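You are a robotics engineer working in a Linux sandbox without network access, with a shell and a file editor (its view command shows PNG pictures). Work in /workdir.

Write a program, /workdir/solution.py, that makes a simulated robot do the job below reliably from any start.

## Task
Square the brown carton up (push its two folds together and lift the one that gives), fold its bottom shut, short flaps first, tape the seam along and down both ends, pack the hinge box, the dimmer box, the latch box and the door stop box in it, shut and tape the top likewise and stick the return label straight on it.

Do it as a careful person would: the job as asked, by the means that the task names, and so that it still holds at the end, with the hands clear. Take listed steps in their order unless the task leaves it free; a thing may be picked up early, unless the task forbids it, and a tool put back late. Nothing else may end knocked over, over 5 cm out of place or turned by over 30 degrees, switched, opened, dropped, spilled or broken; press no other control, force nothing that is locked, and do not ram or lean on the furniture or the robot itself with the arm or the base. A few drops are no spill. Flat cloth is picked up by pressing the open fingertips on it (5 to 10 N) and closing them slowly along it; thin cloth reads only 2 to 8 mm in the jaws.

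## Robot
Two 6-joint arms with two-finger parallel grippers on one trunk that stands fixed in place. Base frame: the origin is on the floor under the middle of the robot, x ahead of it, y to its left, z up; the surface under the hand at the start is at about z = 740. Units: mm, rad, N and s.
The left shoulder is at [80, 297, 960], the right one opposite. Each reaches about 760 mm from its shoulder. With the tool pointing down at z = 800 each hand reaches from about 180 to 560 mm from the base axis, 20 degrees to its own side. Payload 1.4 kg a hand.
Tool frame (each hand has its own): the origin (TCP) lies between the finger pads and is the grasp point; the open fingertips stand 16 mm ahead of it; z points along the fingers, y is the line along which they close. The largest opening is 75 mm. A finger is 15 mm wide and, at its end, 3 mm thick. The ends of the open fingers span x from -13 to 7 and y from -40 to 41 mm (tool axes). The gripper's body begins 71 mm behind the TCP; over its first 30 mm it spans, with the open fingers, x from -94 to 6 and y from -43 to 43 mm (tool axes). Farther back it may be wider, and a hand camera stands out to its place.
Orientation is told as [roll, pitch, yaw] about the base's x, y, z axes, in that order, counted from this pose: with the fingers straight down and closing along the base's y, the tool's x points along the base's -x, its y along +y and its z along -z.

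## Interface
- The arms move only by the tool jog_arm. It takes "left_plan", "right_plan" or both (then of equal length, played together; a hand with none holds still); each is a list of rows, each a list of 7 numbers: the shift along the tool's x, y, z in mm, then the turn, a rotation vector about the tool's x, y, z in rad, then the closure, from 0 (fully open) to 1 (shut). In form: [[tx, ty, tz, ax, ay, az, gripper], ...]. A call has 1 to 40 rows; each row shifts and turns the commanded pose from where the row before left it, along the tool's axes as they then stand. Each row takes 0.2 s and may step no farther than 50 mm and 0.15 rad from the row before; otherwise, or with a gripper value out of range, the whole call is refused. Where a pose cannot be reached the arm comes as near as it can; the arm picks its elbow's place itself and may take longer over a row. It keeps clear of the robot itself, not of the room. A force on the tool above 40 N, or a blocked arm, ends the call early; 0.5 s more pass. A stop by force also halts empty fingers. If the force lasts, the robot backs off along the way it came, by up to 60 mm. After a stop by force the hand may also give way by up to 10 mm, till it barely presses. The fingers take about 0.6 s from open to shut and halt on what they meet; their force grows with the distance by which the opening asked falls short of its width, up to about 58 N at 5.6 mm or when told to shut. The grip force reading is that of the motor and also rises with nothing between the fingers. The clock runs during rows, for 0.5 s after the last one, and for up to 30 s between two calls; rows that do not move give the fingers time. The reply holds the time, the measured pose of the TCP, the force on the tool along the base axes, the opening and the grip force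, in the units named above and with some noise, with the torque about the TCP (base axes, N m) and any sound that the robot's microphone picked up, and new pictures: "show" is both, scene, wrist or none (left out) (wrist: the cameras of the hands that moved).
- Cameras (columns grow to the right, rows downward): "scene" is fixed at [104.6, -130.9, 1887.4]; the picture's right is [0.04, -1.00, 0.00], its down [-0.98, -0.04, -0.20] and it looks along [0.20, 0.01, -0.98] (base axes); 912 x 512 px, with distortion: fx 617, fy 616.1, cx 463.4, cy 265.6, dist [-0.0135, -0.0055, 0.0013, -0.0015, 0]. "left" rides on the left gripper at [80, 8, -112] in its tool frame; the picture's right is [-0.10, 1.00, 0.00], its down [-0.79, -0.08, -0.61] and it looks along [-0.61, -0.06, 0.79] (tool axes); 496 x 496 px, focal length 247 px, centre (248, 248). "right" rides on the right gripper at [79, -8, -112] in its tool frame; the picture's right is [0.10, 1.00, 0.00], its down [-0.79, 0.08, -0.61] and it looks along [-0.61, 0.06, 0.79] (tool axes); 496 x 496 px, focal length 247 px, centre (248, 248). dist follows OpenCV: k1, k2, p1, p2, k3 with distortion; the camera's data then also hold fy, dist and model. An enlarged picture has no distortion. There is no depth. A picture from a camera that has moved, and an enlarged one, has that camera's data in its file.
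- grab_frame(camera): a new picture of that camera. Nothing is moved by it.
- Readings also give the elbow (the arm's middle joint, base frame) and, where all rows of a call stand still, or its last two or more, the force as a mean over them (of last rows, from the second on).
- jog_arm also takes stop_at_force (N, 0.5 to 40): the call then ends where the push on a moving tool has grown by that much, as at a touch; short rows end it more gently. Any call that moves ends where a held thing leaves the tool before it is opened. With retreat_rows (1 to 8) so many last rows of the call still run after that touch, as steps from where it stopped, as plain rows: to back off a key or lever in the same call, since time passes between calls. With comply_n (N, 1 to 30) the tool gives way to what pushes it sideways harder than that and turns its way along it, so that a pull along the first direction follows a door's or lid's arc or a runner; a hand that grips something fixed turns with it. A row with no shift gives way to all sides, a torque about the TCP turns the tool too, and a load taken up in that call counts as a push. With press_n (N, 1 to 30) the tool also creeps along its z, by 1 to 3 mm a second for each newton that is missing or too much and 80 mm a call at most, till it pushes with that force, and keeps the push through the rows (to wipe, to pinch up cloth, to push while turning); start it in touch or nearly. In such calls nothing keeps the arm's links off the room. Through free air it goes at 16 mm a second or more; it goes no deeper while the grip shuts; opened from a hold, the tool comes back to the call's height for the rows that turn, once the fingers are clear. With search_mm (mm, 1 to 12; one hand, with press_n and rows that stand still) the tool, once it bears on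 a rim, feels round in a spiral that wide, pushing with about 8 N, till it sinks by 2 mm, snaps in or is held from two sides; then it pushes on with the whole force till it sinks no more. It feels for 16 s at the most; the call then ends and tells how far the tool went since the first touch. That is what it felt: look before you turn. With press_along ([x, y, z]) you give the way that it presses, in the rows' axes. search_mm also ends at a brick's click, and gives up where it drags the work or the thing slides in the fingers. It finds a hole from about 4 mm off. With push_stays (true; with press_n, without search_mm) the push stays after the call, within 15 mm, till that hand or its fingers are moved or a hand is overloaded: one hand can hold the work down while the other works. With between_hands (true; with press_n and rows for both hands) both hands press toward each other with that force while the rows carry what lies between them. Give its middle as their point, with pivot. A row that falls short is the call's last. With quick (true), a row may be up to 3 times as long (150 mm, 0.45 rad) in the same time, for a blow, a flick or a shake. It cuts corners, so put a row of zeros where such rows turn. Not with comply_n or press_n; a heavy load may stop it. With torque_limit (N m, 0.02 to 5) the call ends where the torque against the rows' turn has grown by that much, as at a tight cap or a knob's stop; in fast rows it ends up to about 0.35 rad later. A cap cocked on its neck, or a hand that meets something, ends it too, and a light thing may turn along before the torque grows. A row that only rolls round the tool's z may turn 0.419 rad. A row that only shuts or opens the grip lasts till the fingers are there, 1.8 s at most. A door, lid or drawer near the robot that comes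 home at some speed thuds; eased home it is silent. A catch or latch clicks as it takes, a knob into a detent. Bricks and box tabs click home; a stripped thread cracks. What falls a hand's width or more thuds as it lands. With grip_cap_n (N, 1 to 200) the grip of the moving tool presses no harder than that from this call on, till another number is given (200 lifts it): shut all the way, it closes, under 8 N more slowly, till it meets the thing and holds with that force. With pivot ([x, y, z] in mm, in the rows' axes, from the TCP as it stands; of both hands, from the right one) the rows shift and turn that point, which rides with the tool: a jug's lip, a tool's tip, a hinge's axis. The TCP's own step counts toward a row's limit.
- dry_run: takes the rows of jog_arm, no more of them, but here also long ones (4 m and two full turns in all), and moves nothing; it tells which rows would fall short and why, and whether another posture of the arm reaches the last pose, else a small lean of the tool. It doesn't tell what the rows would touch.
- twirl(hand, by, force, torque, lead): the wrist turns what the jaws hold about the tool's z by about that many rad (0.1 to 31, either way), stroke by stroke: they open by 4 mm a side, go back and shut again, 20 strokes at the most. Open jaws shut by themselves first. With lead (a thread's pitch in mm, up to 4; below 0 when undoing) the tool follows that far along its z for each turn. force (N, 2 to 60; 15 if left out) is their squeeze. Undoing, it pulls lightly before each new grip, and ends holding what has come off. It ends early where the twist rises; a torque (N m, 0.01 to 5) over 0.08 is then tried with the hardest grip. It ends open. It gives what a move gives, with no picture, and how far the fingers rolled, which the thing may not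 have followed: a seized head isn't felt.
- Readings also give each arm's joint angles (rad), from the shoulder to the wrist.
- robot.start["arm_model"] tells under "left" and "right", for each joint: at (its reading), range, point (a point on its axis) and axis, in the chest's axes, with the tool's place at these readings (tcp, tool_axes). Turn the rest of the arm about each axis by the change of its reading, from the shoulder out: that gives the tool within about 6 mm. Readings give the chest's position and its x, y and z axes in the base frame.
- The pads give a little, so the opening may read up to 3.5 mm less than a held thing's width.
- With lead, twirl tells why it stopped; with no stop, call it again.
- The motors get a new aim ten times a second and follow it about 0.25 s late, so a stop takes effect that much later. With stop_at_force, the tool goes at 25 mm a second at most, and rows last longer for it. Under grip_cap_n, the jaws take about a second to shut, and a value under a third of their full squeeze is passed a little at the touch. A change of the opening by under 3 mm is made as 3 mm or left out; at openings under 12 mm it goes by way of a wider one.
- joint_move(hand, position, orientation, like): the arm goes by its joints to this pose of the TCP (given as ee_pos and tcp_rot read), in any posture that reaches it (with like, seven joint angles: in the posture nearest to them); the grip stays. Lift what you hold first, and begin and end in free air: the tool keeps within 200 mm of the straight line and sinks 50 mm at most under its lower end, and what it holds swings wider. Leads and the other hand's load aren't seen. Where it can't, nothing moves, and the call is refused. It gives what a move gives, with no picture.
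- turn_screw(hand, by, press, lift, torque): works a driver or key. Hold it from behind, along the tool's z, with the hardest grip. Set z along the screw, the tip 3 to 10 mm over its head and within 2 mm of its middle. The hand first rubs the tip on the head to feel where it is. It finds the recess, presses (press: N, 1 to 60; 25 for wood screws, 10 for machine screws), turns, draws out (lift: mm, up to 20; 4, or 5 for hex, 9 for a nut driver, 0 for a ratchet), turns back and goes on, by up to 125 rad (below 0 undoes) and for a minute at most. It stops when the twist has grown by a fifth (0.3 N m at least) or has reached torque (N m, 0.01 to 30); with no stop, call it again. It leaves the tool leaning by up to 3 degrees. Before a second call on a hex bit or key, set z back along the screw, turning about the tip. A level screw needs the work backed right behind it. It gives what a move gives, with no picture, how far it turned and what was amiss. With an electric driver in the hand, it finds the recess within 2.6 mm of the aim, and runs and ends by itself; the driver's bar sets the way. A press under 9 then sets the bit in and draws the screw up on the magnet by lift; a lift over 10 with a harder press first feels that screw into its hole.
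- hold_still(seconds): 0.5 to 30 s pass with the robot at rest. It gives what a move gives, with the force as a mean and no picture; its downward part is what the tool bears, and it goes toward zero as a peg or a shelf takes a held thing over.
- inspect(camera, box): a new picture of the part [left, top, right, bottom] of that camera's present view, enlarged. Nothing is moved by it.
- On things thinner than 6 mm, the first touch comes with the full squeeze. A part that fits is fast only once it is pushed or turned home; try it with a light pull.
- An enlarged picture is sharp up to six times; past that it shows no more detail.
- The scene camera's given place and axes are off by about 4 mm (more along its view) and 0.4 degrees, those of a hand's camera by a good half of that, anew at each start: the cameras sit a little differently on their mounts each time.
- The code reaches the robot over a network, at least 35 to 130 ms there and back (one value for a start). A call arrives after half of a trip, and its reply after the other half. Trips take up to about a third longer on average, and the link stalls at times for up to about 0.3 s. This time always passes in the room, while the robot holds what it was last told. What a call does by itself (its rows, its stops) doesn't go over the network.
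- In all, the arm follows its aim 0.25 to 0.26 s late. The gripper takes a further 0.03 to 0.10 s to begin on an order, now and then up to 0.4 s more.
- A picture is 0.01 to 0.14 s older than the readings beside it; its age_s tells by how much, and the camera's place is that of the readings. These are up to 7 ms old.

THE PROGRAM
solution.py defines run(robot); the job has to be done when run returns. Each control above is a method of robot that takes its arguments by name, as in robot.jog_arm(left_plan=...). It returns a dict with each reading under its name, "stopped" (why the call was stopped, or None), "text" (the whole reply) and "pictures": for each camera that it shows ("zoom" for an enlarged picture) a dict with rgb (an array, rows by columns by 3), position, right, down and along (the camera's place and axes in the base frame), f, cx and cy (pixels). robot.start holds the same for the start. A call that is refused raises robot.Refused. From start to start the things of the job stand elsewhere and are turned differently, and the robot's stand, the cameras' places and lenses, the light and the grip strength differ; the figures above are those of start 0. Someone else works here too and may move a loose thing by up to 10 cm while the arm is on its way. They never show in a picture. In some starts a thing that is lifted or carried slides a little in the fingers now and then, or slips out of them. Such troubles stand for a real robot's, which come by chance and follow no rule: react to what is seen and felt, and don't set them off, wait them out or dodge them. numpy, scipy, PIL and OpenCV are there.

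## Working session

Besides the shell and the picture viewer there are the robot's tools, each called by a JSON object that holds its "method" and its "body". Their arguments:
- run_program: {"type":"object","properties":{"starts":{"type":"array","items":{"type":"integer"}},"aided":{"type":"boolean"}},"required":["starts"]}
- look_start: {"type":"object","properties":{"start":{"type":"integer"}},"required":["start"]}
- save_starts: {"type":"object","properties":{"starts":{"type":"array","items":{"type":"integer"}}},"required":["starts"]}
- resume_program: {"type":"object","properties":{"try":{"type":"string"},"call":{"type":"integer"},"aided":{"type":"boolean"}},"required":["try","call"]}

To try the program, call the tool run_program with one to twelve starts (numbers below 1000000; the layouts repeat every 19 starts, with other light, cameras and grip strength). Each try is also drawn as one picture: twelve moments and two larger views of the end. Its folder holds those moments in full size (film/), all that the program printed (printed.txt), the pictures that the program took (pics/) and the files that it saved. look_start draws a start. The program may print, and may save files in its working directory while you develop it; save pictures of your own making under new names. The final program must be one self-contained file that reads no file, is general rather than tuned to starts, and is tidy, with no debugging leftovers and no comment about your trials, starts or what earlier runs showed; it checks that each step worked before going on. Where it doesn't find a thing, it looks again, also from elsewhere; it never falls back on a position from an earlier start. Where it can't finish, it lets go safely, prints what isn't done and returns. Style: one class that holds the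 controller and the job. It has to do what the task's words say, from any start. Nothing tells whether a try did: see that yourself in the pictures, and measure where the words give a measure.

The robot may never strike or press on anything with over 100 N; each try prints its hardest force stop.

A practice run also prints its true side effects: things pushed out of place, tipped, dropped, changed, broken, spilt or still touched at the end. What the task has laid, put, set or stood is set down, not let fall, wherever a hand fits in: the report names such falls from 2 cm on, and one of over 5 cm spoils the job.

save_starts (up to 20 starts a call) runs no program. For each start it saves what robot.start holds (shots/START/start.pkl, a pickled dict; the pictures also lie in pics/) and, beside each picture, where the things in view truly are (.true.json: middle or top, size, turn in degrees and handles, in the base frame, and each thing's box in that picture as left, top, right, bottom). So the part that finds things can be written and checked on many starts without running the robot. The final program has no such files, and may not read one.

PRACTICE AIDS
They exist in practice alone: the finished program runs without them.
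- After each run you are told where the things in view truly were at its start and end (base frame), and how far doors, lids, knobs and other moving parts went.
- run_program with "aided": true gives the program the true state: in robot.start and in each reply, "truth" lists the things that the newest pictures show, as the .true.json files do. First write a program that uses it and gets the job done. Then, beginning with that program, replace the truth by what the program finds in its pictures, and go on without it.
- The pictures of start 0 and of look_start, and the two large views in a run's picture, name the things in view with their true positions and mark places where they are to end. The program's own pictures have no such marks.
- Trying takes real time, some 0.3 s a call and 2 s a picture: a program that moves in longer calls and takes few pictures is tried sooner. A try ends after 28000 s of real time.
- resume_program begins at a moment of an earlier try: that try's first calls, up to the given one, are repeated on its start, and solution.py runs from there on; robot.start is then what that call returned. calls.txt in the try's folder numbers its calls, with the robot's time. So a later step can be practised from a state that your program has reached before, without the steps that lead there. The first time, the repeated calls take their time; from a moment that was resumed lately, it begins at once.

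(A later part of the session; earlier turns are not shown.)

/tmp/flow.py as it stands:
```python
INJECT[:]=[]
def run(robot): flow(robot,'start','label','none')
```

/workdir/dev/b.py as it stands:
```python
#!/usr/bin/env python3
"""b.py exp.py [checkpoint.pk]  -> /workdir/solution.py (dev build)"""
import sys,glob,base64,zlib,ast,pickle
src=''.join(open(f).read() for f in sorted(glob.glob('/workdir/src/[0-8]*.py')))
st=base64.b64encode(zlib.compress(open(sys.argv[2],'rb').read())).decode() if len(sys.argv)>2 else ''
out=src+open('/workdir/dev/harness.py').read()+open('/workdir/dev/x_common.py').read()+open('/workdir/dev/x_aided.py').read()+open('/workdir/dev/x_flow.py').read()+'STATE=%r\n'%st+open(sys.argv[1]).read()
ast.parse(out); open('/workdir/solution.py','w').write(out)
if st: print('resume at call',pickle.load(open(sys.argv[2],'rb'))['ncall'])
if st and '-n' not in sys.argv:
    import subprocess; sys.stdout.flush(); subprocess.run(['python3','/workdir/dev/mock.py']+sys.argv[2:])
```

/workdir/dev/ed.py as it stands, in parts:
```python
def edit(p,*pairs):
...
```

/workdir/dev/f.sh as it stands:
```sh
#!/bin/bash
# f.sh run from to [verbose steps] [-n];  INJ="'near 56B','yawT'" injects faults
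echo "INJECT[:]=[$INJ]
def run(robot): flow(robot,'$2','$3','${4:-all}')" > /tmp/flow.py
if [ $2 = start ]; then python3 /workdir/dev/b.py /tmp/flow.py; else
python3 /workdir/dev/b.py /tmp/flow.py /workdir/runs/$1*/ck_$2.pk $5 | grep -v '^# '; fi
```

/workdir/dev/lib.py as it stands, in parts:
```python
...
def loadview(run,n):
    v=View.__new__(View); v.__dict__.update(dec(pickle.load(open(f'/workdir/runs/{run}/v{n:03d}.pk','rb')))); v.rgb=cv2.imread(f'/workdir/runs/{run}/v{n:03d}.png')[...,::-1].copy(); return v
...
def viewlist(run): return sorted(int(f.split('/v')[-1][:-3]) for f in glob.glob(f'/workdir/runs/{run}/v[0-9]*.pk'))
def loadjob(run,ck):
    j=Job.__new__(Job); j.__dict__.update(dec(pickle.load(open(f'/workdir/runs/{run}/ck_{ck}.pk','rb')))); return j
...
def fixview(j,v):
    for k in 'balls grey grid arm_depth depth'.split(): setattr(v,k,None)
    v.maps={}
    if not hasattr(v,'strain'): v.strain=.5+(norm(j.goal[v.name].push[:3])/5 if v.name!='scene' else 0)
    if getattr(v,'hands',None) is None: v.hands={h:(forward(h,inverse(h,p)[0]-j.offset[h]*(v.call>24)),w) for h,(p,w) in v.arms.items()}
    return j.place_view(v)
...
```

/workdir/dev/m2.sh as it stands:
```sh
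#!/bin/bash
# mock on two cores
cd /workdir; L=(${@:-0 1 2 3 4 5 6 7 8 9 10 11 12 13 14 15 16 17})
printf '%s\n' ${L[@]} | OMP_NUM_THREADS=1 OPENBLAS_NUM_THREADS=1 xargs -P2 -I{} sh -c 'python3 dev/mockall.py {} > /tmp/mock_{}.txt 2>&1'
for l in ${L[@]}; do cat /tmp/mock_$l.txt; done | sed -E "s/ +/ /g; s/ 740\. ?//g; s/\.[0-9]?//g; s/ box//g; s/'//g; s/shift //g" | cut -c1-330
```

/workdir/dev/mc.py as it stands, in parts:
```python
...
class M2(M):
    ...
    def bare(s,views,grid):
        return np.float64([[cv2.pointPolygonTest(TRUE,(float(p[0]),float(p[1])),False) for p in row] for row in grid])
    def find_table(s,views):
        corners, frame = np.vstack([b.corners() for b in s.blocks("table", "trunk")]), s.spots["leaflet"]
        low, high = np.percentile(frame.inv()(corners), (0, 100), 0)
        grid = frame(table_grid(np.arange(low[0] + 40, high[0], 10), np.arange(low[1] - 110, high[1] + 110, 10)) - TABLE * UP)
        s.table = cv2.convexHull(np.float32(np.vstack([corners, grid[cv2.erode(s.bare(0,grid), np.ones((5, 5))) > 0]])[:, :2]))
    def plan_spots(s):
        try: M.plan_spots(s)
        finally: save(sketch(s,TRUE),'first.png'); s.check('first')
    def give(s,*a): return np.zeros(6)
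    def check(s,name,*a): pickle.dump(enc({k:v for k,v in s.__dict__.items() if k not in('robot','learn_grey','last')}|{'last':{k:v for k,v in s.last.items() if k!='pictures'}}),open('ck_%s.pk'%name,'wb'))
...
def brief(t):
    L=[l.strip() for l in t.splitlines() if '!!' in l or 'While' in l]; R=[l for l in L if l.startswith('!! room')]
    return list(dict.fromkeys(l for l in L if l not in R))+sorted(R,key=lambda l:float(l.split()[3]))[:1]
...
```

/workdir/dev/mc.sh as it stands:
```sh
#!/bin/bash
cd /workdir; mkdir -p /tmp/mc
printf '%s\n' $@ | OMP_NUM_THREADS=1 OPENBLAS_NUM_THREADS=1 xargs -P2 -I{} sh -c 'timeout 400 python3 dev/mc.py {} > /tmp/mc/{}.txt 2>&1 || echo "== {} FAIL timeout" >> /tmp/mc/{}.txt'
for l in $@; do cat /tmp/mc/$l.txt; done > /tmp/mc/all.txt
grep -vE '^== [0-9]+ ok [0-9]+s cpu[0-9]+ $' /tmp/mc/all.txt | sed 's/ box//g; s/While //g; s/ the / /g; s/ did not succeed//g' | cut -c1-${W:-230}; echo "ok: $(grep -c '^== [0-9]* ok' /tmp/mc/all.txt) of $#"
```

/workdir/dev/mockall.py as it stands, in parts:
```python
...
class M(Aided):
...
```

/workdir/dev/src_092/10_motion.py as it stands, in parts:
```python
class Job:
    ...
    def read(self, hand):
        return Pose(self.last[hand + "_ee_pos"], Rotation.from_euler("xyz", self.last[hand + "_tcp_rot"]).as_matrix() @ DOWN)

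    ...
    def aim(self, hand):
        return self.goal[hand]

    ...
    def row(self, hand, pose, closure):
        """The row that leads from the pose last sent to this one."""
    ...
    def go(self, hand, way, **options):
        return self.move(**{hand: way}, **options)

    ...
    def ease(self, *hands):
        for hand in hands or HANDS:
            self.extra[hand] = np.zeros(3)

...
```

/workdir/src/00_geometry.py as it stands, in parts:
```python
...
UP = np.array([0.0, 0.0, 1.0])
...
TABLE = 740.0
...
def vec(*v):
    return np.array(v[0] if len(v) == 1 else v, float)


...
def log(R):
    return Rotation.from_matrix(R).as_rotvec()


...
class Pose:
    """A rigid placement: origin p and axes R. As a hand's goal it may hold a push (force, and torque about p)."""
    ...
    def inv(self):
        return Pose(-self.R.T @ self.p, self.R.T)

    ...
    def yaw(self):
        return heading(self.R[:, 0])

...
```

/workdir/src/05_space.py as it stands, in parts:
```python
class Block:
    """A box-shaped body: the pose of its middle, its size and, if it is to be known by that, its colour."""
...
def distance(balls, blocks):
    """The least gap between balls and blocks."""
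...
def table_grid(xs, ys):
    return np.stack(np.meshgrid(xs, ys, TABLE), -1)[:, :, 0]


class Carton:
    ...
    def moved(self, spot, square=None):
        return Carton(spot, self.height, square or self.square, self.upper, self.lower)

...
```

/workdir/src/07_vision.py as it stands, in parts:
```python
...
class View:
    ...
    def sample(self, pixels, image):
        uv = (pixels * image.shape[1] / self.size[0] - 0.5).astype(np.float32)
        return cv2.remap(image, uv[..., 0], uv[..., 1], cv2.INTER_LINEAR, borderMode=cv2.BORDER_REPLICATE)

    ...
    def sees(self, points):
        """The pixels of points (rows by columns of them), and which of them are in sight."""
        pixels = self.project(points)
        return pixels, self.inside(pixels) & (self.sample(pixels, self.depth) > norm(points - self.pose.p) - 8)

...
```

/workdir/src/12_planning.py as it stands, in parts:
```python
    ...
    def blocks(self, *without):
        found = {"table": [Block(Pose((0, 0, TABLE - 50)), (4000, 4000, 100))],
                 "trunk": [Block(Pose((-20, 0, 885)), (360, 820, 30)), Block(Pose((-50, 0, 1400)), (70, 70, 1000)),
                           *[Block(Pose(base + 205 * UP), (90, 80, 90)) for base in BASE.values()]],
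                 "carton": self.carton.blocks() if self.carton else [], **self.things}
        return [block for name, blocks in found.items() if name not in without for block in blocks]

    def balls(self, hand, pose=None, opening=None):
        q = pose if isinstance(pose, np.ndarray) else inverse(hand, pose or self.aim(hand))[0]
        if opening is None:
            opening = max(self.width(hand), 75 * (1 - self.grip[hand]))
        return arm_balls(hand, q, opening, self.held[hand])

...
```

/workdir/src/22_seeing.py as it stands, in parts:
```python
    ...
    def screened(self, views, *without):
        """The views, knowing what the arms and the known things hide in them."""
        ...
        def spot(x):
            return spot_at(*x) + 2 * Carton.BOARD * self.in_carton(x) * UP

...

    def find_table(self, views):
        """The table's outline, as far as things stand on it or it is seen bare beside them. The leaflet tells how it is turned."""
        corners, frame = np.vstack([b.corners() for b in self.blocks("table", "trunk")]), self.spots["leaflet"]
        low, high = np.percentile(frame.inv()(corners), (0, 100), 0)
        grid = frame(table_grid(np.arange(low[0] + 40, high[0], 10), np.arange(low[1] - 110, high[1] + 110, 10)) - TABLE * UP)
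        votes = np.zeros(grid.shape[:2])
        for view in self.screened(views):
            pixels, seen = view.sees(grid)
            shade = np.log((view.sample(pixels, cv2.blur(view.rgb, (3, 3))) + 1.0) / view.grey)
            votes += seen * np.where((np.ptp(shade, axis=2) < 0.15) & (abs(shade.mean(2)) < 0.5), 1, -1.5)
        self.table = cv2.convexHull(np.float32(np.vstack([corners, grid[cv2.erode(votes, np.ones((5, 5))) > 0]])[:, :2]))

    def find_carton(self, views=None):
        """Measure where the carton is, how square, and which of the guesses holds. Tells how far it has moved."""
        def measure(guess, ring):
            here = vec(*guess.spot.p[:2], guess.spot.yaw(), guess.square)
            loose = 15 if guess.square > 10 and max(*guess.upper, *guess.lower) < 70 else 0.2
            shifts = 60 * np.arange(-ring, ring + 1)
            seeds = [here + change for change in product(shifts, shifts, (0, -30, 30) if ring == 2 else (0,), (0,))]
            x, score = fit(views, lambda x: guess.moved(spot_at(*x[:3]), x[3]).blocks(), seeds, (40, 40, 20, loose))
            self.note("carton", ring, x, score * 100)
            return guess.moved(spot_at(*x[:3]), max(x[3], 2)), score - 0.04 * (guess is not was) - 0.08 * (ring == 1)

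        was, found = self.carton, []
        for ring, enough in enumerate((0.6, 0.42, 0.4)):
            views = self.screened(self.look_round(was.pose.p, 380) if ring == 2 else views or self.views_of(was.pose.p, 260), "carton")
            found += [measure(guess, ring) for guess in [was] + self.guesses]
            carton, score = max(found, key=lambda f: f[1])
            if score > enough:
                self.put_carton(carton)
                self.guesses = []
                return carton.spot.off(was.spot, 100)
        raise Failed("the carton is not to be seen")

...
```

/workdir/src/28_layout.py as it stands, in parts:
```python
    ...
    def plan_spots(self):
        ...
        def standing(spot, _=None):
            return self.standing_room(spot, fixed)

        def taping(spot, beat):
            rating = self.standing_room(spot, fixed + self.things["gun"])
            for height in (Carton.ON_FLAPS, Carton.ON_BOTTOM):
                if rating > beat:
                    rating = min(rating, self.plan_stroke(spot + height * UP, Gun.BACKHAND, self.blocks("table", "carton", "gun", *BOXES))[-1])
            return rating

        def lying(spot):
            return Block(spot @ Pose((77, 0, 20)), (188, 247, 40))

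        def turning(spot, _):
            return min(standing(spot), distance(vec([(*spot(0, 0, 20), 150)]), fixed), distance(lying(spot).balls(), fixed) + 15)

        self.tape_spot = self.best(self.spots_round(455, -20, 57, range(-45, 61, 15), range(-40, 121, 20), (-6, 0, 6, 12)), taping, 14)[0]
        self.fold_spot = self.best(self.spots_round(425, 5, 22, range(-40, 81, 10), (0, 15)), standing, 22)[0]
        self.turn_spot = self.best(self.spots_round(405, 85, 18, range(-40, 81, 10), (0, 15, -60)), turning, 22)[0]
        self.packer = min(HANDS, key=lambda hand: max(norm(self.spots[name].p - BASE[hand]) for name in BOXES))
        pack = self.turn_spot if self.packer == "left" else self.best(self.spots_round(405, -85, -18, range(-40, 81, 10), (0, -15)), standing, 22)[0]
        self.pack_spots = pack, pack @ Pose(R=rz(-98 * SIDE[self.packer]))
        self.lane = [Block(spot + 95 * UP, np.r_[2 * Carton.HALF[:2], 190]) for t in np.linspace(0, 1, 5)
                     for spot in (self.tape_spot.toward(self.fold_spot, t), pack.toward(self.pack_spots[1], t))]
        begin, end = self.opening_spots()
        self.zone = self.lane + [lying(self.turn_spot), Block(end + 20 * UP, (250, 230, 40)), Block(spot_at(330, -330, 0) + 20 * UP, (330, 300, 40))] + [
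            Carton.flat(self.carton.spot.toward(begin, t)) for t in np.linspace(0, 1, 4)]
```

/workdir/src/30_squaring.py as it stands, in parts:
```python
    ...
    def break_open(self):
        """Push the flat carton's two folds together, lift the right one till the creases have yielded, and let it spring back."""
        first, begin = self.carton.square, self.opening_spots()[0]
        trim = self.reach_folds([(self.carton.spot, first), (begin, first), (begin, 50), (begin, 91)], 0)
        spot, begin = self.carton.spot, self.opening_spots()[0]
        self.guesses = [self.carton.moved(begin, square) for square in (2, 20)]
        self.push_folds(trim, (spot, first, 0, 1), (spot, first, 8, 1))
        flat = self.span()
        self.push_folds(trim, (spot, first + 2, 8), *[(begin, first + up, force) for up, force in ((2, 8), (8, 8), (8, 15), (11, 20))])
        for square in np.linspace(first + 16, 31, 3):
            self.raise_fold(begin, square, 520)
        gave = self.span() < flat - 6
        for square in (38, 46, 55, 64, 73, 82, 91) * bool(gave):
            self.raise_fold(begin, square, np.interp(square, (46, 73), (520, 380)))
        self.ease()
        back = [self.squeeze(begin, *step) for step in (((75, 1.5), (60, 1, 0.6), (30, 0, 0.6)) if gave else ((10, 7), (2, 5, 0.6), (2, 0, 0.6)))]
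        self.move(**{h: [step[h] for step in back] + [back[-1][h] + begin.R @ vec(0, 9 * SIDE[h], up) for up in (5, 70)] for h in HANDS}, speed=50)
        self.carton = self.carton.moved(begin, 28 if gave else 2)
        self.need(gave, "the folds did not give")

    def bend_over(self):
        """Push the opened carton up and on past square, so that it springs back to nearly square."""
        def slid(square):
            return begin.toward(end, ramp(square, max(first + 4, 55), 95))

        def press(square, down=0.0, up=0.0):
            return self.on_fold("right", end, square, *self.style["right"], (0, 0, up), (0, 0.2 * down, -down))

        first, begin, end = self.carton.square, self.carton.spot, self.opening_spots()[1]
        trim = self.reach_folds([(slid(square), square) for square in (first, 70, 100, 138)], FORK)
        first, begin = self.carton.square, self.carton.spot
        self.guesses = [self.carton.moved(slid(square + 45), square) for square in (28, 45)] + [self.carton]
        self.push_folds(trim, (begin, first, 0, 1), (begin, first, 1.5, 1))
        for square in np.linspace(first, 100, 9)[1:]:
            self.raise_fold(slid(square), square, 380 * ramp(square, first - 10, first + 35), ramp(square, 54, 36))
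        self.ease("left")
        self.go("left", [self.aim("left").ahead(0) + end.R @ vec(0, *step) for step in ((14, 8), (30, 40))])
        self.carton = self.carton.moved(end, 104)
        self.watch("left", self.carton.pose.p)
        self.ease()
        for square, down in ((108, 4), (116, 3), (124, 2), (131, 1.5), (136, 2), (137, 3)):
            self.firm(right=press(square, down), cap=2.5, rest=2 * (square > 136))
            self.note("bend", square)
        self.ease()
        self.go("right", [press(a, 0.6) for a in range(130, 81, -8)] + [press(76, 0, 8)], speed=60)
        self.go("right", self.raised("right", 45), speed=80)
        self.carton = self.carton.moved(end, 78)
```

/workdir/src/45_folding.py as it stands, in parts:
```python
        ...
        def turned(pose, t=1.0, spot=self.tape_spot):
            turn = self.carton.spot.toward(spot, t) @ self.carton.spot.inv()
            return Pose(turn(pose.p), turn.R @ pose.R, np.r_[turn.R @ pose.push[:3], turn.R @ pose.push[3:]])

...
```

View /tmp/m.png

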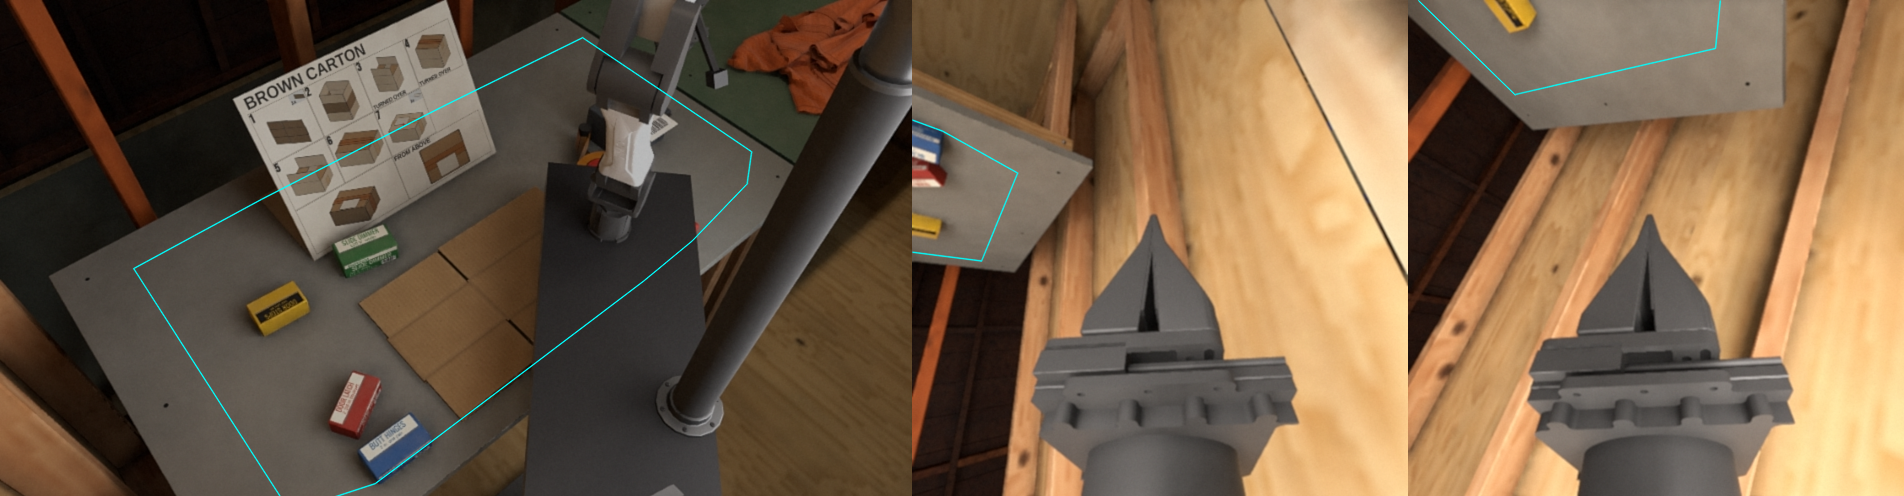

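```bash
cd /workdir && cat > /tmp/e.py <<'E'
exec(open('/workdir/dev/ed.py').read())
edit('22', (("    def find_table(self, views):", "    def find_carton("), '''    def bare(self, views, grid):
        """The views' votes on whether the table lies bare at the points of a grid."""
        votes = np.zeros(grid.shape[:2])
        for view in self.screened(views):
            pixels, seen = view.sees(grid)
            shade = np.log((view.sample(pixels, cv2.blur(view.rgb, (3, 3))) + 1.0) / view.grey)
            votes += seen * np.where((np.ptp(shade, axis=2) < 0.15) & (abs(shade.mean(2)) < 0.5), 1, -1.5)
        return votes

    def find_table(self, views):
        """The table's outline, as far as things stand on it or it is seen bare close beside them. The leaflet tells how
        it is turned. An end of the table that lies ahead of the robot is taken to have a wall behind it."""
        frame = self.spots["leaflet"]
        corners = frame.inv()(np.vstack([b.corners() for b in self.blocks("table", "trunk")]))
        low, high = corners.min(0), corners.max(0)
        grid = table_grid(np.arange(low[0] + 40, high[0], 10), np.arange(low[1] - 300, high[1] + 300, 10)) - TABLE * UP
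        known = np.vstack([corners, grid[cv2.erode(self.bare(views, frame(grid)), np.ones((5, 5))) > 0]])
        self.table = cv2.convexHull(np.float32(frame(known[(known[:, 1] > low[1] - 95) & (known[:, 1] < high[1] + 95)])[:, :2]))
        if abs(frame.yaw()) > 22:
            ahead = -np.sign(frame.yaw())
            self.things["wall"] = [Block(frame @ Pose((0, ahead * (max(ahead * known[:, 1]) + 85), 400)), (1400, 100, 800))]

'''))
edit('30', ('''        self.ease("left")
        self.go("left", [self.aim("left").ahead(0)''','''        self.ease()
        self.go("right", press(106, 4.5), speed=60)
        self.go("left", [self.aim("left").ahead(0)'''),
('''        self.ease()
        for square, down in ((108, 4), (116, 3),''','''        for square, down in ((110, 4), (117, 3),'''),
("self.carton.moved(end, 104)","self.carton.moved(end, 108)"))
E
cat dev/ed.py; python3 /tmp/e.py; sed -n '/def bare/,/def find_carton/p' src/22_seeing.py | tail -8
python3 - <<'E'
import re
s=open('/workdir/dev/mc.py').read()
a=s.index("    def find_table(s,views):"); b=s.index("    def plan_spots(s):")
open('/workdir/dev/mc.py','w').write(s[:a]+s[b:])
E
grep -n "find_table" dev/*.py | cut -c1-150; dev/mc.sh $(seq 4000 4011)
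```

```text
def edit(p,*pairs):
    import glob
    p=p if '/' in p else glob.glob('/workdir/src/%s*'%p)[0]
    s=open(p).read()
    for a,b in pairs:
        if isinstance(a,tuple):
            i=s.index(a[0]); j=s.index(a[1],i) if a[1] else len(s); s=s[:i]+b+s[j:]
        else:
            assert a in s,(p,a); s=s.replace(a,b)
    open(p,'w').write(s)
        grid = table_grid(np.arange(low[0] + 40, high[0], 10), np.arange(low[1] - 300, high[1] + 300, 10)) - TABLE * UP
        known = np.vstack([corners, grid[cv2.erode(self.bare(views, frame(grid)), np.ones((5, 5))) > 0]])
        self.table = cv2.convexHull(np.float32(frame(known[(known[:, 1] > low[1] - 95) & (known[:, 1] < high[1] + 95)])[:, :2]))
        if abs(frame.yaw()) > 22:
            ahead = -np.sign(frame.yaw())
            self.things["wall"] = [Block(frame @ Pose((0, ahead * (max(ahead * known[:, 1]) + 85), 400)), (1400, 100, 800))]

    def find_carton(self, views=None):
dev/banked_079.py:1096:        self.find_table(views)
dev/banked_079.py:1098:    def find_table(self, views):
dev/banked_092.py:1126:        self.find_table(views)
dev/banked_092.py:1128:    def find_table(self, views):
== 4000 ok 1040s cpu27 !! slide carton | !! grasp 8 -5
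== 4001 ok 1035s cpu27 !! slide carton | !! grasp 8 -5 | !! left far flap [30] -3 (0.0s) | !! room left -3.3 call 173
== 4002 ok 1031s cpu27 !! slide carton | !! grasp 8 -6 | !! left far flap [30] -2 (0.0s)
== 4003 ok 1038s cpu26 !! slide carton | !! grasp 8 -6
== 4004 ok 1026s cpu25 !! slide carton | !! grasp 8 -5 | !! left far flap [30] -5 (0.0s)
== 4005 ok 1025s cpu27 !! slide carton | !! grasp 8 -5
== 4006 ok 1032s cpu28 !! slide carton | !! grasp 8 -6
== 4007 ok 1035s cpu27 !! slide carton | !! grasp 8 -6
== 4008 ok 1048s cpu25 !! slide carton | !! grasp 11 -4 | !! left far flap [30] -11 (0.0s) | !! left far flap [24] -2 (0.0s)
== 4009 ok 1018s cpu27 !! slide carton | !! grasp 8 -5
== 4010 ok 1025s cpu26 !! slide carton | !! grasp 8 -5
== 4011 ok 1039s cpu29 !! slide carton | !! grasp 8 -4 | !! left far flap [30] -9 (0.0s) | !! left far flap [24] -1 (0.0s) | !! room left -4.0 call 171
ok: 12 of 12
```

```bash
cd /workdir && cat src/45_folding.py; cat > /tmp/a.py <<'E'
exec(open('/workdir/dev/lib.py').read())
for r in ('097_start18','095_start37'):
  try: j=loadjob(r,'found')
  except Exception as e: print(e); continue
  V=[fixview(j,loadview(r,n)) for n in viewlist(r) if n<=j.ncall]
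  j.find_table(V); F=j.spots['leaflet']; print(np.round(F.inv()(j.things['wall'][0].corners())).min(0), F.p)
E
python3 /tmp/a.py
```

```text
    # ---- flaps

    NEAR_STYLES = [(cant, y, lean) for cants in ((18, 25), (32,)) for y, lean in ((-5, 20), (-20, 15), (-35, 10), (-62, 0), (-35, 20), (-70, 10))
                   for cant in cants]

    @staticmethod
    def astride(hand, wall, lean, cant=0.0):
        """Tool axes that point down a wall and close across it, the wrist leaning toward the shoulder."""
        along = wall.R[:, 1] * np.sign(wall.R[:, 1] @ (wall.p - BASE[hand]))
        return rot(wall.R[:, 1] * np.radians(cant)) @ pointing(heading(along), 90 - lean)

    def pinch(self, *hands):
        self.move(**{h: self.aim(h) for h in hands}, grip=1.0, rest=3, grip_cap_n=200)
        self.need(min(self.width(h) for h in hands) > 1.0, "a flap was missed")

    def let_go(self, hand, opening=40, rise=50):
        self.jaws(hand, opening, rest=1)
        self.go(hand, [self.raised(hand, rise / 2), self.raised(hand, rise)], speed=100)

    def take_ends(self, spot, hands=HANDS):
        """Pinch the short flaps and set the carton square on a spot."""
        stages, grasps = [self.carton] + [self.carton.moved(self.carton.spot.toward(spot, t), 90) for t in np.linspace(0.125, 1, 8)], {}
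        for hand in hands:
            def way(lean, k=HANDS.index(hand)):
                poses = [Pose(c.flap(k)(0, SIDE[hand] * 27, 74), self.astride(hand, c.wall(k)[0], lean)) for c in stages]
                return [poses[0] + (0, 0, 40)] + poses

            grasps[hand] = way(*self.choose(hand, way, product((20, 28, 36, 44, 12, 52)), self.blocks("carton", *self.packed()), 55,
                                            enough=6, least=-4, what="taking a short flap"))
        self.approach_carton(**{h: (grasps[h][0], 55) for h in hands})
        self.move(**{h: grasps[h][1] for h in hands}, speed=70)
        self.pinch(*hands)
        self.move(**{h: grasps[h][2:] for h in hands}, speed=60, spin=20, rest=1)
        self.put_carton(stages[-1])
        self.point = {h: vec(0, 0, 16) for h in HANDS}

    def tuck(self, hand, k):
        """Push a short flap in, far enough past shut to make up for its springing back. The other hand holds the carton."""
        wall, other = self.carton.wall(k)[0], OTHER[hand]
        hold = self.aim(other).ahead(0)

        def opening(angle):
            """Wide enough for the flap's edge to pass the inner finger."""
            return np.interp(angle, (0, 48, 100, 122), (4, 52, 52, 36))

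        def pose(lean, angle):
            radius, flap = np.interp(angle, (100, 134), (60, 36)), self.carton.flap(k, 1, angle)
            point = flap(0, SIDE[hand] * (32 - 0.8 * lean), radius)
            goal = tip_at(point - wall.R[:, 0] * opening(angle) / 2, self.astride(hand, wall, lean))
            return goal.pushing(-flap.R[:, 0] * min(240, 15 * angle) / radius, point)

        lean, = self.choose(hand, lambda lean: [pose(lean, a) for a in (30, 85, 134)], product((10, 14, 18, 26)),
                            self.blocks("carton", *self.packed()) + self.carton.blocks()[6:8], 36, self.balls(other), enough=4, least=-8, what="a short flap")
        angles = [a for a in (5, 12, 20, 30, 42, 55, 70, 85, 100, 112, 122) if a > self.carton.upper[k]]
        if angles[0] > 30:
            self.travel(hand, self.raised(hand, 40, pose(lean, angles[0] - 15)), 52)
        for angle in angles + ([127, 128] if self.packed() else [130, 134]):
            goal = pose(lean, angle)
            self.firm(**{hand: goal, other: hold.pushing(-goal.push[:3] * (1, 1, 0) - 5 * UP)}, free={other: UP},
                      grip={hand: 1 - opening(angle) / 75})
            self.note("push", angle)
            self.on_track(hand, within=24)
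            self.carton.upper[k] = max(0, angle - 52)
        self.ease()
        self.move(**{hand: [pose(lean, 112), pose(lean, 85).ahead(0)], other: hold}, speed=90)
        self.let_go(hand, 36, 100)
        self.carton.upper[k] = 78

    def keel(self, cant):
        """The shut right fingers with their long back edge level on both short flaps."""
        R = self.carton.pose.R @ rz(90) @ rx(cant) @ pointing(0, 50, 180)
        return Pose(self.carton.pose(-22, 52, Carton.SHORT + 1) - R @ vec(-8, 0, 16), R)

    def on_side(self, k, y, R, angle, opening=0.0, push=0.0, slant=0.0):
        """The outer pad's end on a long flap, pushing down on it at a slant toward the seam."""
        side = 1 - 2 * (k % 2)
        point = self.carton.flap(k, 1, angle)(min(opening, 2), side * y, 66)
        outward = R[:, 1] * np.sign(side * R[:, 1] @ self.carton.pose.R[:, 0])
        force = self.carton.pose.R @ ry(side * slant) @ UP * -push
        return tip_at(point - outward * opening / 2, R).pushing(force, point)

    def on_far(self, lean, angle, tilt, *push):
        return self.on_side(2, 94, self.carton.pose.R @ ry(-tilt) @ pointing(-90, 90 - lean), angle, *push)

    def on_near(self, cant, y, lean, angle, *push):
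        return self.on_side(3, y, self.carton.pose.R @ ry(-cant) @ pointing(90, 90 - lean, 180), angle, *push)

    def fold_in(self):
        """Fold the short flaps in and the far flap half over them, and turn the carton onto the spot for taping.
        The hands stay on the long flaps."""
        upright = [hand for hand, angle in zip(HANDS, self.carton.upper) if angle < 30]
        if upright:
            self.take_ends(self.fold_spot, upright)
        if self.carton.upper[0] < 75:
            self.tuck("left", 0)
        around, far, near = self.blocks("carton", *self.packed()), self.on_far, self.on_near

        def turned(pose, t=1.0, spot=self.tape_spot):
            turn = self.carton.spot.toward(spot, t) @ self.carton.spot.inv()
            return Pose(turn(pose.p), turn.R @ pose.R, np.r_[turn.R @ pose.push[:3], turn.R @ pose.push[3:]])

        def turn_to(spot, *hands):
            self.move(**{h: [turned(self.aim(h), t, spot) for t in np.linspace(0.125, 1, 8)] for h in hands}, speed=50, spin=15, rest=1)
            self.put_carton(self.carton.moved(spot))

        lean, = self.choose("left", lambda lean: [far(lean, -10, -10), far(lean, 42, 42), turned(far(lean, 42, 42))],
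                            product((42, 36, 30, 24)), around, 20, enough=6, what="the far flap")
        bent = min(self.carton.upper[2], 42)
        self.travel("left", far(lean, bent, bent) + 45 * self.carton.flap(2, 1, bent).R[:, 2], 56)
        self.go("left", far(lean, bent, bent), speed=70)
        self.pinch("left")
        if self.carton.upper[3] > 14:  # the near flap is bent in already and keeps the short ones down
            self.go("left", [far(lean, angle, angle, 0, 4, 8) for angle in np.linspace(bent, 42, 4)], speed=60, spin=25)
            return turn_to(self.tape_spot, "left")
        if not upright:
            self.go("left", [far(lean, angle, angle) for angle in np.linspace(bent, 0, 5)], speed=60, spin=25)
            turn_to(self.fold_spot, "left")
        carton = self.carton
        self.go("left", far(lean, -10, -10), speed=60)  # leant out, so that the short flap doesn't rub on it
        carton.upper[2] = 0
        if carton.upper[1] < 75:
            self.tuck("right", 1)
        keel = self.keel(*self.choose("right", lambda cant: [self.keel(cant) + up * UP for up in (100, 0)], product((0, -8, -14)),
                                      around + Carton(carton.spot, carton.height).blocks()[6:8], 0, enough=4, least=-8, what="the short flaps"))
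        self.travel("right", keel + 100 * UP, 0)
        self.point["right"] = keel.inv()(carton.pose(-22, 0, Carton.SHORT))
        for up, force in ((15, 0), (2, 2), (0, 3), (0, 3)):
            self.firm(right=(keel + up * UP).pushing(-force * UP, keel(self.point["right"])), cap=5)
            self.note("keel")
        self.go("left", [far(lean, angle, angle, 0, 6, 8) for angle in range(0, 43, 6)], speed=60, spin=25)
        self.note("far")
        self.on_track("left")
        self.ease()
        self.go("right", [keel + 15 * UP, keel + 95 * UP])
        carton.upper[2], self.point["right"] = Carton.SET * 42, vec(0, 0, 16)
        option = self.choose("right", lambda *o: [near(25, *o[1:], 0).ahead(-40), near(*o, 0)] + [turned(near(*o, a, 60 - a / 4)) for a in (0, 35, 90)],
                             self.NEAR_STYLES, around, 40, self.balls("left", turned(far(lean, 90, -10)), 36), enough=7, least=-6,
                             what="the near flap")
        self.travel("right", near(25, *option[1:], 0).ahead(-40), 50)
        self.go("right", [near(*option, 0), near(*option, -option[0])], speed=70)
        self.pinch("right")
        turn_to(self.tape_spot, *HANDS)
        self.note("turned")

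    def fold_near(self, style, hold):
        """Push the near flap shut along its arc, no faster than it follows, while the left hand holds against it.
        Tells whether the fingertip has kept its place on the flap."""
        carton, angle, shifted = self.carton, self.carton.upper[3], self.miss("left")
        start = self.on_near(*style, angle - 25, 60)
        self.ease()
        if start.off(self.aim("right"), 0) > 100:
            self.travel("right", self.raised("right", 35, start), 60)
        self.move(left=hold, right=start, grip={"right": 1 - 60 / 75}, speed=70, rest=1)
        for _ in range(18):
            opening = 60 - angle / 4
            goal = self.on_near(*style, angle, opening, min(7, 3 + angle / 11), np.interp(angle, (14, 56, 90), (90, 48, 0)))
            self.firm(right=goal, left=hold.pushing(-goal.push[:3] * (0.8, 0.8, 0), carton.pose(85, 30, Carton.LONG)),
                      grip={"right": 1 - opening / 75}, free={"right": UP} if angle < 50 else None)
            lag, _, slip = (self.miss("right") - (self.miss("left") - shifted) * (1, 1, 0)) @ carton.flap(3, 1, angle).R
            self.note("near", round(angle), lag, slip)
            if abs(slip) > 20:
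                break
            carton.upper[3] = max(carton.upper[3], Carton.SET * (angle - lag) - 4)
            if angle == 90 and lag < 10:
                return True
            angle = min(90, angle + np.clip(16 - lag, 0, 11))
        return False

    def press_shut(self):
        """Fold the flaps in and press the long ones down, the near one first. The left hand stays on both."""
        shut, far, near = self.carton.upper.min() > 85, self.on_far, self.on_near
        if not shut:
            self.fold_in()
        carton, around, hold = self.carton, self.blocks("carton", *self.packed()), self.aim("left")
        lean, = self.choose("left", lambda lean: [far(lean, 42, 42), far(lean, 90, -5)], product((42, 36, 30, 24)), around, 20, enough=6,
                            what="the far flap")
        pin = far(lean, 90, 0, 46).pushing(-18 * UP, carton.pose(0, 94, Carton.LONG))
        if shut:
            self.travel("left", pin.ahead(0) + 40 * UP, 46)
            return self.go("left", [pin.ahead(0), pin], speed=60)
        left = np.vstack([self.balls("left", far(lean, *stage), stage[2]) for stage in ((42, 42, 0), (90, 0, 46))])
        styles = sorted(self.NEAR_STYLES, key=lambda o: near(*o, -o[0]).off(self.aim("right"), 100))
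        option = self.choose("right", lambda *o: [near(*o, a, 60 - a / 4) for a in (carton.upper[3], 35, 90)], styles, around, 40, left,
                             enough=2, least=-8, what="the near flap")
        self.need(any(self.fold_near(option, hold) for _ in range(3)), "the near flap did not fold")
        self.ease()
        self.move(left=hold, right=near(*option, 90, 0, 7), grip={"right": 1.0}, speed=60, rest=1)
        self.move(left=hold, right=near(*option, 90, 0, 13))
        hold = self.resting("right").pushing(-13 * UP, carton.pose(-21, option[1], Carton.LONG))
        for angle in (42, 46, 52, 60, 70, 80, 90, 90):
            opening = np.interp(angle, (42, 46, 60, 80), (0, 20, 36, 46))
            goal = far(lean, angle, np.interp(angle, (46, 80, 90), (42, 2, -3)), opening, 7, 0.6 * (90 - angle))
            self.firm(left=goal, right=hold.pushing(-goal.push[:3] * (0.7, 0.7, 0)), grip={"left": 1 - opening / 75}, free={"right": UP})
            self.note("far", angle)
            self.on_track("left", within=22 + max(0, carton.upper[2] + 12 - angle))  # a flap that was folded before runs ahead
            carton.upper[2] = max(carton.upper[2], Carton.SET * angle)
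        self.ease()
        self.move(left=pin, right=hold.pushing(7 * UP))
        self.go("right", [hold.ahead(0), self.raised("right", 50)], speed=80)
        self.note("pin")
        carton.upper[:] = 90
[-700.  577.    0.] [ 439.9 -482.7  740. ]
[Errno 2] No such file or directory: '/workdir/runs/095_start37/ck_found.pk'
```

```bash
cd /workdir && cat dev/mockall.py; cat dev/x_flow.py
```

```text
"""kinematic dry run from the truth or a found-checkpoint: mockall.py layouts..."""
import io
exec(open('/workdir/dev/lib.py').read()); exec(open('/workdir/dev/x_aided.py').read()); exec(open('/workdir/dev/x_flow.py').read())
import os
LOG={}
MOCK=True; STATE=''
class Mock:
    Refused=ValueError
    def __init__(s,st): s.st=st; s.state=dict(st,stopped=None,text='heard: rip',truth=None); s.start=dict(s.state); s.pose={h:Pose(st[h+'_ee_pos'],Rotation.from_euler('xyz',st[h+'_tcp_rot']).as_matrix()@DOWN) for h in HANDS}
    def jog_arm(s,**k):
        for h in HANDS:
            for r in k.get(h+'_plan',[]): s.pose[h]=s.pose[h]@Pose(r[:3],rot(r[3:6])); s.state[h+'_grip_width']=max(3,75*(1-r[6]))
            s.state[h+'_ee_pos']=list(s.pose[h].p); s.state[h+'_tcp_rot']=list(Rotation.from_matrix(s.pose[h].R@DOWN).as_euler('xyz'))
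        s.state['time']+=.5+.2*max(len(k.get(h+'_plan',[])) for h in HANDS); return dict(s.state)
class M(Aided):
    def views_of(s,*a): return []
    def snap(s,*a,**k): pass
    def survey(s): s.move(**{h:Pose((250,k*500,990),rz(-20*k)@ry(-10)@DOWN) for h,k in SIDE.items()},joints=True)
    def check(s,*a): pass
    def survey_aside(s,*a): pass
    def find_all(s,views):
        for n,p in SP.items(): s.put(n,p,SHAPES[n][0])
        s.learn_grey=lambda v:0; Job.find_all(s,[]); s.table=CK['table']; s.offset=CK['offset']; s.goal={h:s.at(h) for h in HANDS}
Aided=M
def fit(views,model,seeds,*a): return vec(seeds[0]),1
for L in sys.argv[1:]:
    fs=[f for f in sorted(glob.glob('/workdir/runs/*/ck_found.pk')) if int(f.split('start')[-1].split('/')[0])%19==int(L)]
    if not fs and L=='8': fs=['/workdir/runs/062_start8/ck_cal.pk']
    if not fs: continue
    CK=dec(pickle.load(open(fs[-1],'rb'))); SP=CK['spots']; d='/tmp/mock/%s'%L; os.makedirs(d,exist_ok=True); os.chdir(d); open('notes.txt','w')
    INJECT[:]=eval('['+os.environ.get('INJ','')+']')
    m=Mock(pickle.load(open('/workdir/shots/%s/start.pkl'%L,'rb'))); o=io.StringIO(); t=time.time()
    try:
        with contextlib.redirect_stdout(o): flow(m,'start','label','')
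    except Exception: o.write('!! '+''.join(traceback.format_exc().splitlines(True)[-5:]).replace('\n',' |')+'\n')
    open('out.txt','w').write(o.getvalue())
    print('==',L,'%.0f s, cpu %.0f'%(m.state['time'],time.time()-t),[l.split('|')[0].split(' ',1)[1].strip() for l in open('notes.txt') if l.split()[1] in('spots','shift','rest','label')])
    print(''.join(dict.fromkeys(l for l in o.getvalue().splitlines(True) if '!!' in l or 'While' in l)),end='',flush=True)
KEYS='start cal sq stand taped0 up packed taped1 home label'.split()
def flow(robot,a,b,verbose='all'):
    s=Aided(robot); S=dict(zip(KEYS[1:],[f for _,f in s.stages()]))
    s.shape={n:next(x for x in SHAPES[n] if (x.looks[0].size==s.shape[n].looks[0].size).all()) for n in s.shape}
    try:
        for k in KEYS[KEYS.index(a)+1:KEYS.index(b)+1]:
            s.verbose=verbose=='all' or k in verbose.split(); S[k](); s.check(k,True); s.note('STAGE '+k)
        print('DONE',b,'#%d'%s.robot.n)
    except Exception as e:
        if MOCK: raise
        print('FAILED in',k,'#%d'%s.robot.n,repr(e),[(f.name,f.lineno) for f in traceback.extract_tb(e.__traceback__)][2:7])
    return s
```

```bash
cd /workdir && cat dev/x_aided.py | cut -c1-260
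```

```text
class Aided(Dev):
    flipped=property(lambda s:s.carton.lower.min()>80)
    def look(s,*a):
        v=Dev.look(s,*a); s.seen={**getattr(s,'seen',{}),**{t['name'].replace('brown carton ',''):t for t in v.truth or []}}; return v
    def play(s,*a,**k): s.seen={}; return Dev.play(s,*a,**k)
    def true_carton(s,T):
        c=s.carton; K={'left':0,'right':1,'back':3 if s.flipped else 2,'front':2 if s.flipped else 3}; T=dict(T); up,lo=c.upper.copy(),c.lower.copy(); sq=c.square
        if 'brown carton' in T: T['front wall']=T['brown carton']
        for n,t in T.items():
            w=n.split()
            if n in('left wall','right wall','back wall'): sq=t['now'] if (w[0]!='back')!=s.flipped else 180-t['now']
            if w[-1]=='flap': (up if (w[1]=='bottom')!=s.flipped else lo)[K[w[0]]]=t['now']
        def res(x):
            m=Carton(spot_at(*x),c.height,sq,up,lo); r=[(x[2]-c.spot.yaw())*.01]
            for n,t in T.items():
                w=n.split()
                if w[-1]=='wall': r+=list(m.wall(K[w[0]])[0].p-t['centre'])
                if w[-1]=='flap': r+=list(m.flap(K[w[0]],1 if (w[1]=='bottom')!=s.flipped else -1)(0,0,42.5)-t['centre'])
            return r
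        o=least_squares(res,[*c.spot.p[:2],c.spot.yaw()]); return Carton(spot_at(*o.x),c.height,sq,up,lo),np.abs(o.fun).max()
    def find_carton(s,*a,**k):
        if MOCK: return 0
        s.check('c%03d'%s.robot.n,True)
        try: return Job.find_carton(s,*a,**k)
        finally:
            e=s.carton; o=' carton #%d %s sq%d sc%d'%(s.robot.n,I([*e.spot.p[:2],e.spot.yaw()]),e.square,s.noted[-1])
            if s.seen:
                c,bad=s.true_carton(s.seen); d=c.spot.inv()@e.spot; o+=' err%s %s %s%s'%(I([*d.p[:2],d.yaw(),e.square-c.square]),I(c.upper),I(c.lower),' BAD%d'%bad if bad>5 else '')
                if bad>5 or c.spot.off(e.spot,100)>26: print(o)
            open('notes.txt','a').write('#%d'%s.robot.n+o+'\n')
    def find(s,n):
        if MOCK: return 0
        d=Job.find(s,n)
        if d>8: P(' ',n,'moved',d,'#%d'%s.robot.n)
        return d
    def search(s,n,views,*a):
        if MOCK: return True
        r=Job.search(s,n,views,*a); T={t['name'].replace('brown carton ',''):t for v in views for t in v.truth or []}; sc=s.noted[-1]; t=None
        if n=='gun' and 'red tape gun' in T: t=gun_frame(T)@Gun.LYING.inv()
        if n in BOXES and n in T: t=Pose(T[n]['centre'],rz(T[n]['yaw']))
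        e=r and t and np.r_[(s.spots[n].p-t.p)[:2],wrap(s.spots[n].yaw()-t.yaw(),180)]
        if (not r and len(a)!=2) or (r and t and abs(e).max()>28): print('  search #%d'%s.robot.n,n,r,'sc%d'%sc,I(e) if r and t else '')
        return r
    def taped(s): return Job.taped(s) if not MOCK else (Job.taped(s),s.carton.upper.min()>85)[1]
    def labelled(s):
        s.nlab=getattr(s,'nlab',0)+1; return Job.labelled(s) if not MOCK else s.nlab>1
    def span(s): return Job.span(s) if not MOCK else -10*s.robot.n
    def find_all(s,views): Job.find_all(s,views); s.check('found',True)
    def plan_spots(s): Job.plan_spots(s); s.note('spots',*[I([*p.p[:2],p.yaw()]) for p in (s.fold_spot,s.tape_spot,s.pack_spots[0])])
    def still_holds(s,h): return s.carried[h] if MOCK else Job.still_holds(s,h)
    def find_held(s,h):
        if MOCK: return
        s.check('g%03d'%s.robot.n,True)
        try: Job.find_held(s,h)
        finally:
            if s.noted[0]=='held' and (abs(s.noted[1]).max()>9 or s.noted[2]<40): P('  held #%d'%s.robot.n,s.carried[h],*s.noted[1:])
    def find_seam(s):
        if not MOCK: Job.find_seam(s)
        if s.inject('yaw'): s.put_carton(s.carton.moved(s.carton.spot@Pose((94*sin(-6),0,0),rz(-6))))
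    def inject(s,key):
        key=key+('T' if s.carton and s.carton.height==Carton.ON_BOTTOM else 'B')
        if key in INJECT: INJECT.remove(key); print('  INJECT',key,s.robot.n); return True
    def note(s,*a):
        Dev.note(s,*a)
        if a[0]=='grasp' and (a[1] or a[2]<0): print('!! grasp',a[1],round(a[2]))
        if a[0]=='near' and a[1]>62 and s.inject('near'): raise Failed('injected')
        if a[0] in ('far','push','roll','turned','keel') and s.inject(' '.join(str(v) for v in a[:2])): raise Failed('injected')
INJECT=[]
```

```bash
cd /workdir && python3 - <<'E'
s=open('/workdir/dev/mc.py').read()
s=s.replace("    def give(s,*a)","""    def row(s,h,pose,c):
        r=M.row(s,h,pose,c); s.nrow=getattr(s,'nrow',0)+1
        if s.nrow%3==0:
            for n in ('wall','leaflet'):
                d=distance(s.balls(h),s.things.get(n,[]))
                if d<(10 if n=='wall' else -5): print('!! near',n,round(d),h,[f.name for f in traceback.extract_stack() if f.name not in('row','play','move','go','firm','settle','<lambda>','jaws')][-1])
        return r
    def give(s,*a)""")
s=s.replace("R=[l for l in L if l.startswith('!! room')]","R=[l for l in L if l.startswith('!! room')]; N=sorted([l for l in L if l.startswith('!! near')],key=lambda l:-float(l.split()[3])); L=[l for l in L if l not in N]+list({l.split()[-1]:l for l in N}.values())")
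open('/workdir/dev/mc.py','w').write(s)
E
cat > /tmp/e.py <<'E'
exec(open('/workdir/dev/ed.py').read())
edit('28', ('''        def taping(spot, beat):''','''        def folding(spot, _):
            return min(standing(spot), distance(vec([(*spot(130, 230, 330), 60)]), fixed))  # the left wrist at the far flap

        def taping(spot, beat):'''),
("range(-40, 81, 10), (0, 15)), standing, 22)[0]\n        self.turn","range(-40, 81, 10), (0, 15, -25, -50)), folding, 22)[0]\n        self.turn"))
E
python3 /tmp/e.py; W=400 dev/mc.sh $(seq 4000 4011); grep spots /tmp/mc/400[0-5]/notes.txt | cut -c1-100
```

```text
== 4000 ok 1042s cpu26 !! slide carton | !! grasp 8 -5 | !! near wall 3 left travel
== 4001 ok 1033s cpu27 !! slide carton | !! grasp 8 -5 | !! near wall 0 left travel
== 4002 ok 1033s cpu27 !! slide carton | !! grasp 8 -6 | !! near wall 3 left travel | !! near wall 5 left bend_over
== 4003 ok 1039s cpu27 !! slide carton | !! grasp 8 -6 | !! near wall -5 left travel | !! near wall -3 left bend_over
== 4004 ok 1027s cpu25 !! slide carton | !! grasp 8 -5 | !! near wall 9 left topple | !! near wall 8 left bend_over | !! near wall -3 left travel
== 4005 ok 1025s cpu26 !! slide carton | !! grasp 8 -5 | !! near wall 4 left travel
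== 4006 ok 1035s cpu28 !! slide carton | !! grasp 8 -6 | !! near wall -8 left travel | !! near wall 1 left bend_over
== 4007 ok 1034s cpu26 !! slide carton | !! grasp 8 -6 | !! near wall 2 left travel
== 4008 ok 1048s cpu23 !! slide carton | !! grasp 11 -4 | !! near wall 4 left travel | !! near wall 3 left topple | !! near wall -6 left bend_over
== 4009 ok 1020s cpu27 !! slide carton | !! grasp 8 -5 | !! near wall 4 left travel
== 4010 ok 1025s cpu26 !! slide carton | !! grasp 8 -5 | !! near wall 4 left travel
== 4011 ok 1040s cpu29 !! slide carton | !! grasp 8 -4 | !! near wall 9 left bend_over | !! near wall 6 left topple | !! near wall -3 left travel
ok: 12 of 12
/tmp/mc/4000/notes.txt:#1 spots (415,-45,22) (455,-20,57) (405,-85,-18) |l e(0,0,0) P(0,0,0) w75 |r 
/tmp/mc/4001/notes.txt:#1 spots (415,-45,22) (455,-20,57) (405,-85,-18) |l e(0,0,0) P(0,0,0) w75 |r 
/tmp/mc/4002/notes.txt:#1 spots (405,-45,22) (455,-20,57) (405,-85,-18) |l e(0,0,0) P(0,0,0) w75 |r 
/tmp/mc/4003/notes.txt:#1 spots (415,-20,22) (455,-20,57) (405,-85,-18) |l e(0,0,0) P(0,0,0) w75 |r 
/tmp/mc/4004/notes.txt:#1 spots (405,-45,22) (455,-20,57) (405,-85,-18) |l e(0,0,0) P(0,0,0) w75 |r 
/tmp/mc/4005/notes.txt:#1 spots (415,-45,22) (455,-20,57) (405,-85,-18) |l e(0,0,0) P(0,0,0) w75 |r 
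```

```bash
cd /workdir && dev/m2.sh | grep -E '!!|rror|While'; dev/f.sh 0 start label none
```

```text
!! left the door stop [, 52, -45] -20 (0s)
!! left the door stop [, 42, -90] -17 (0s)
 !! room right -2 call 254
```

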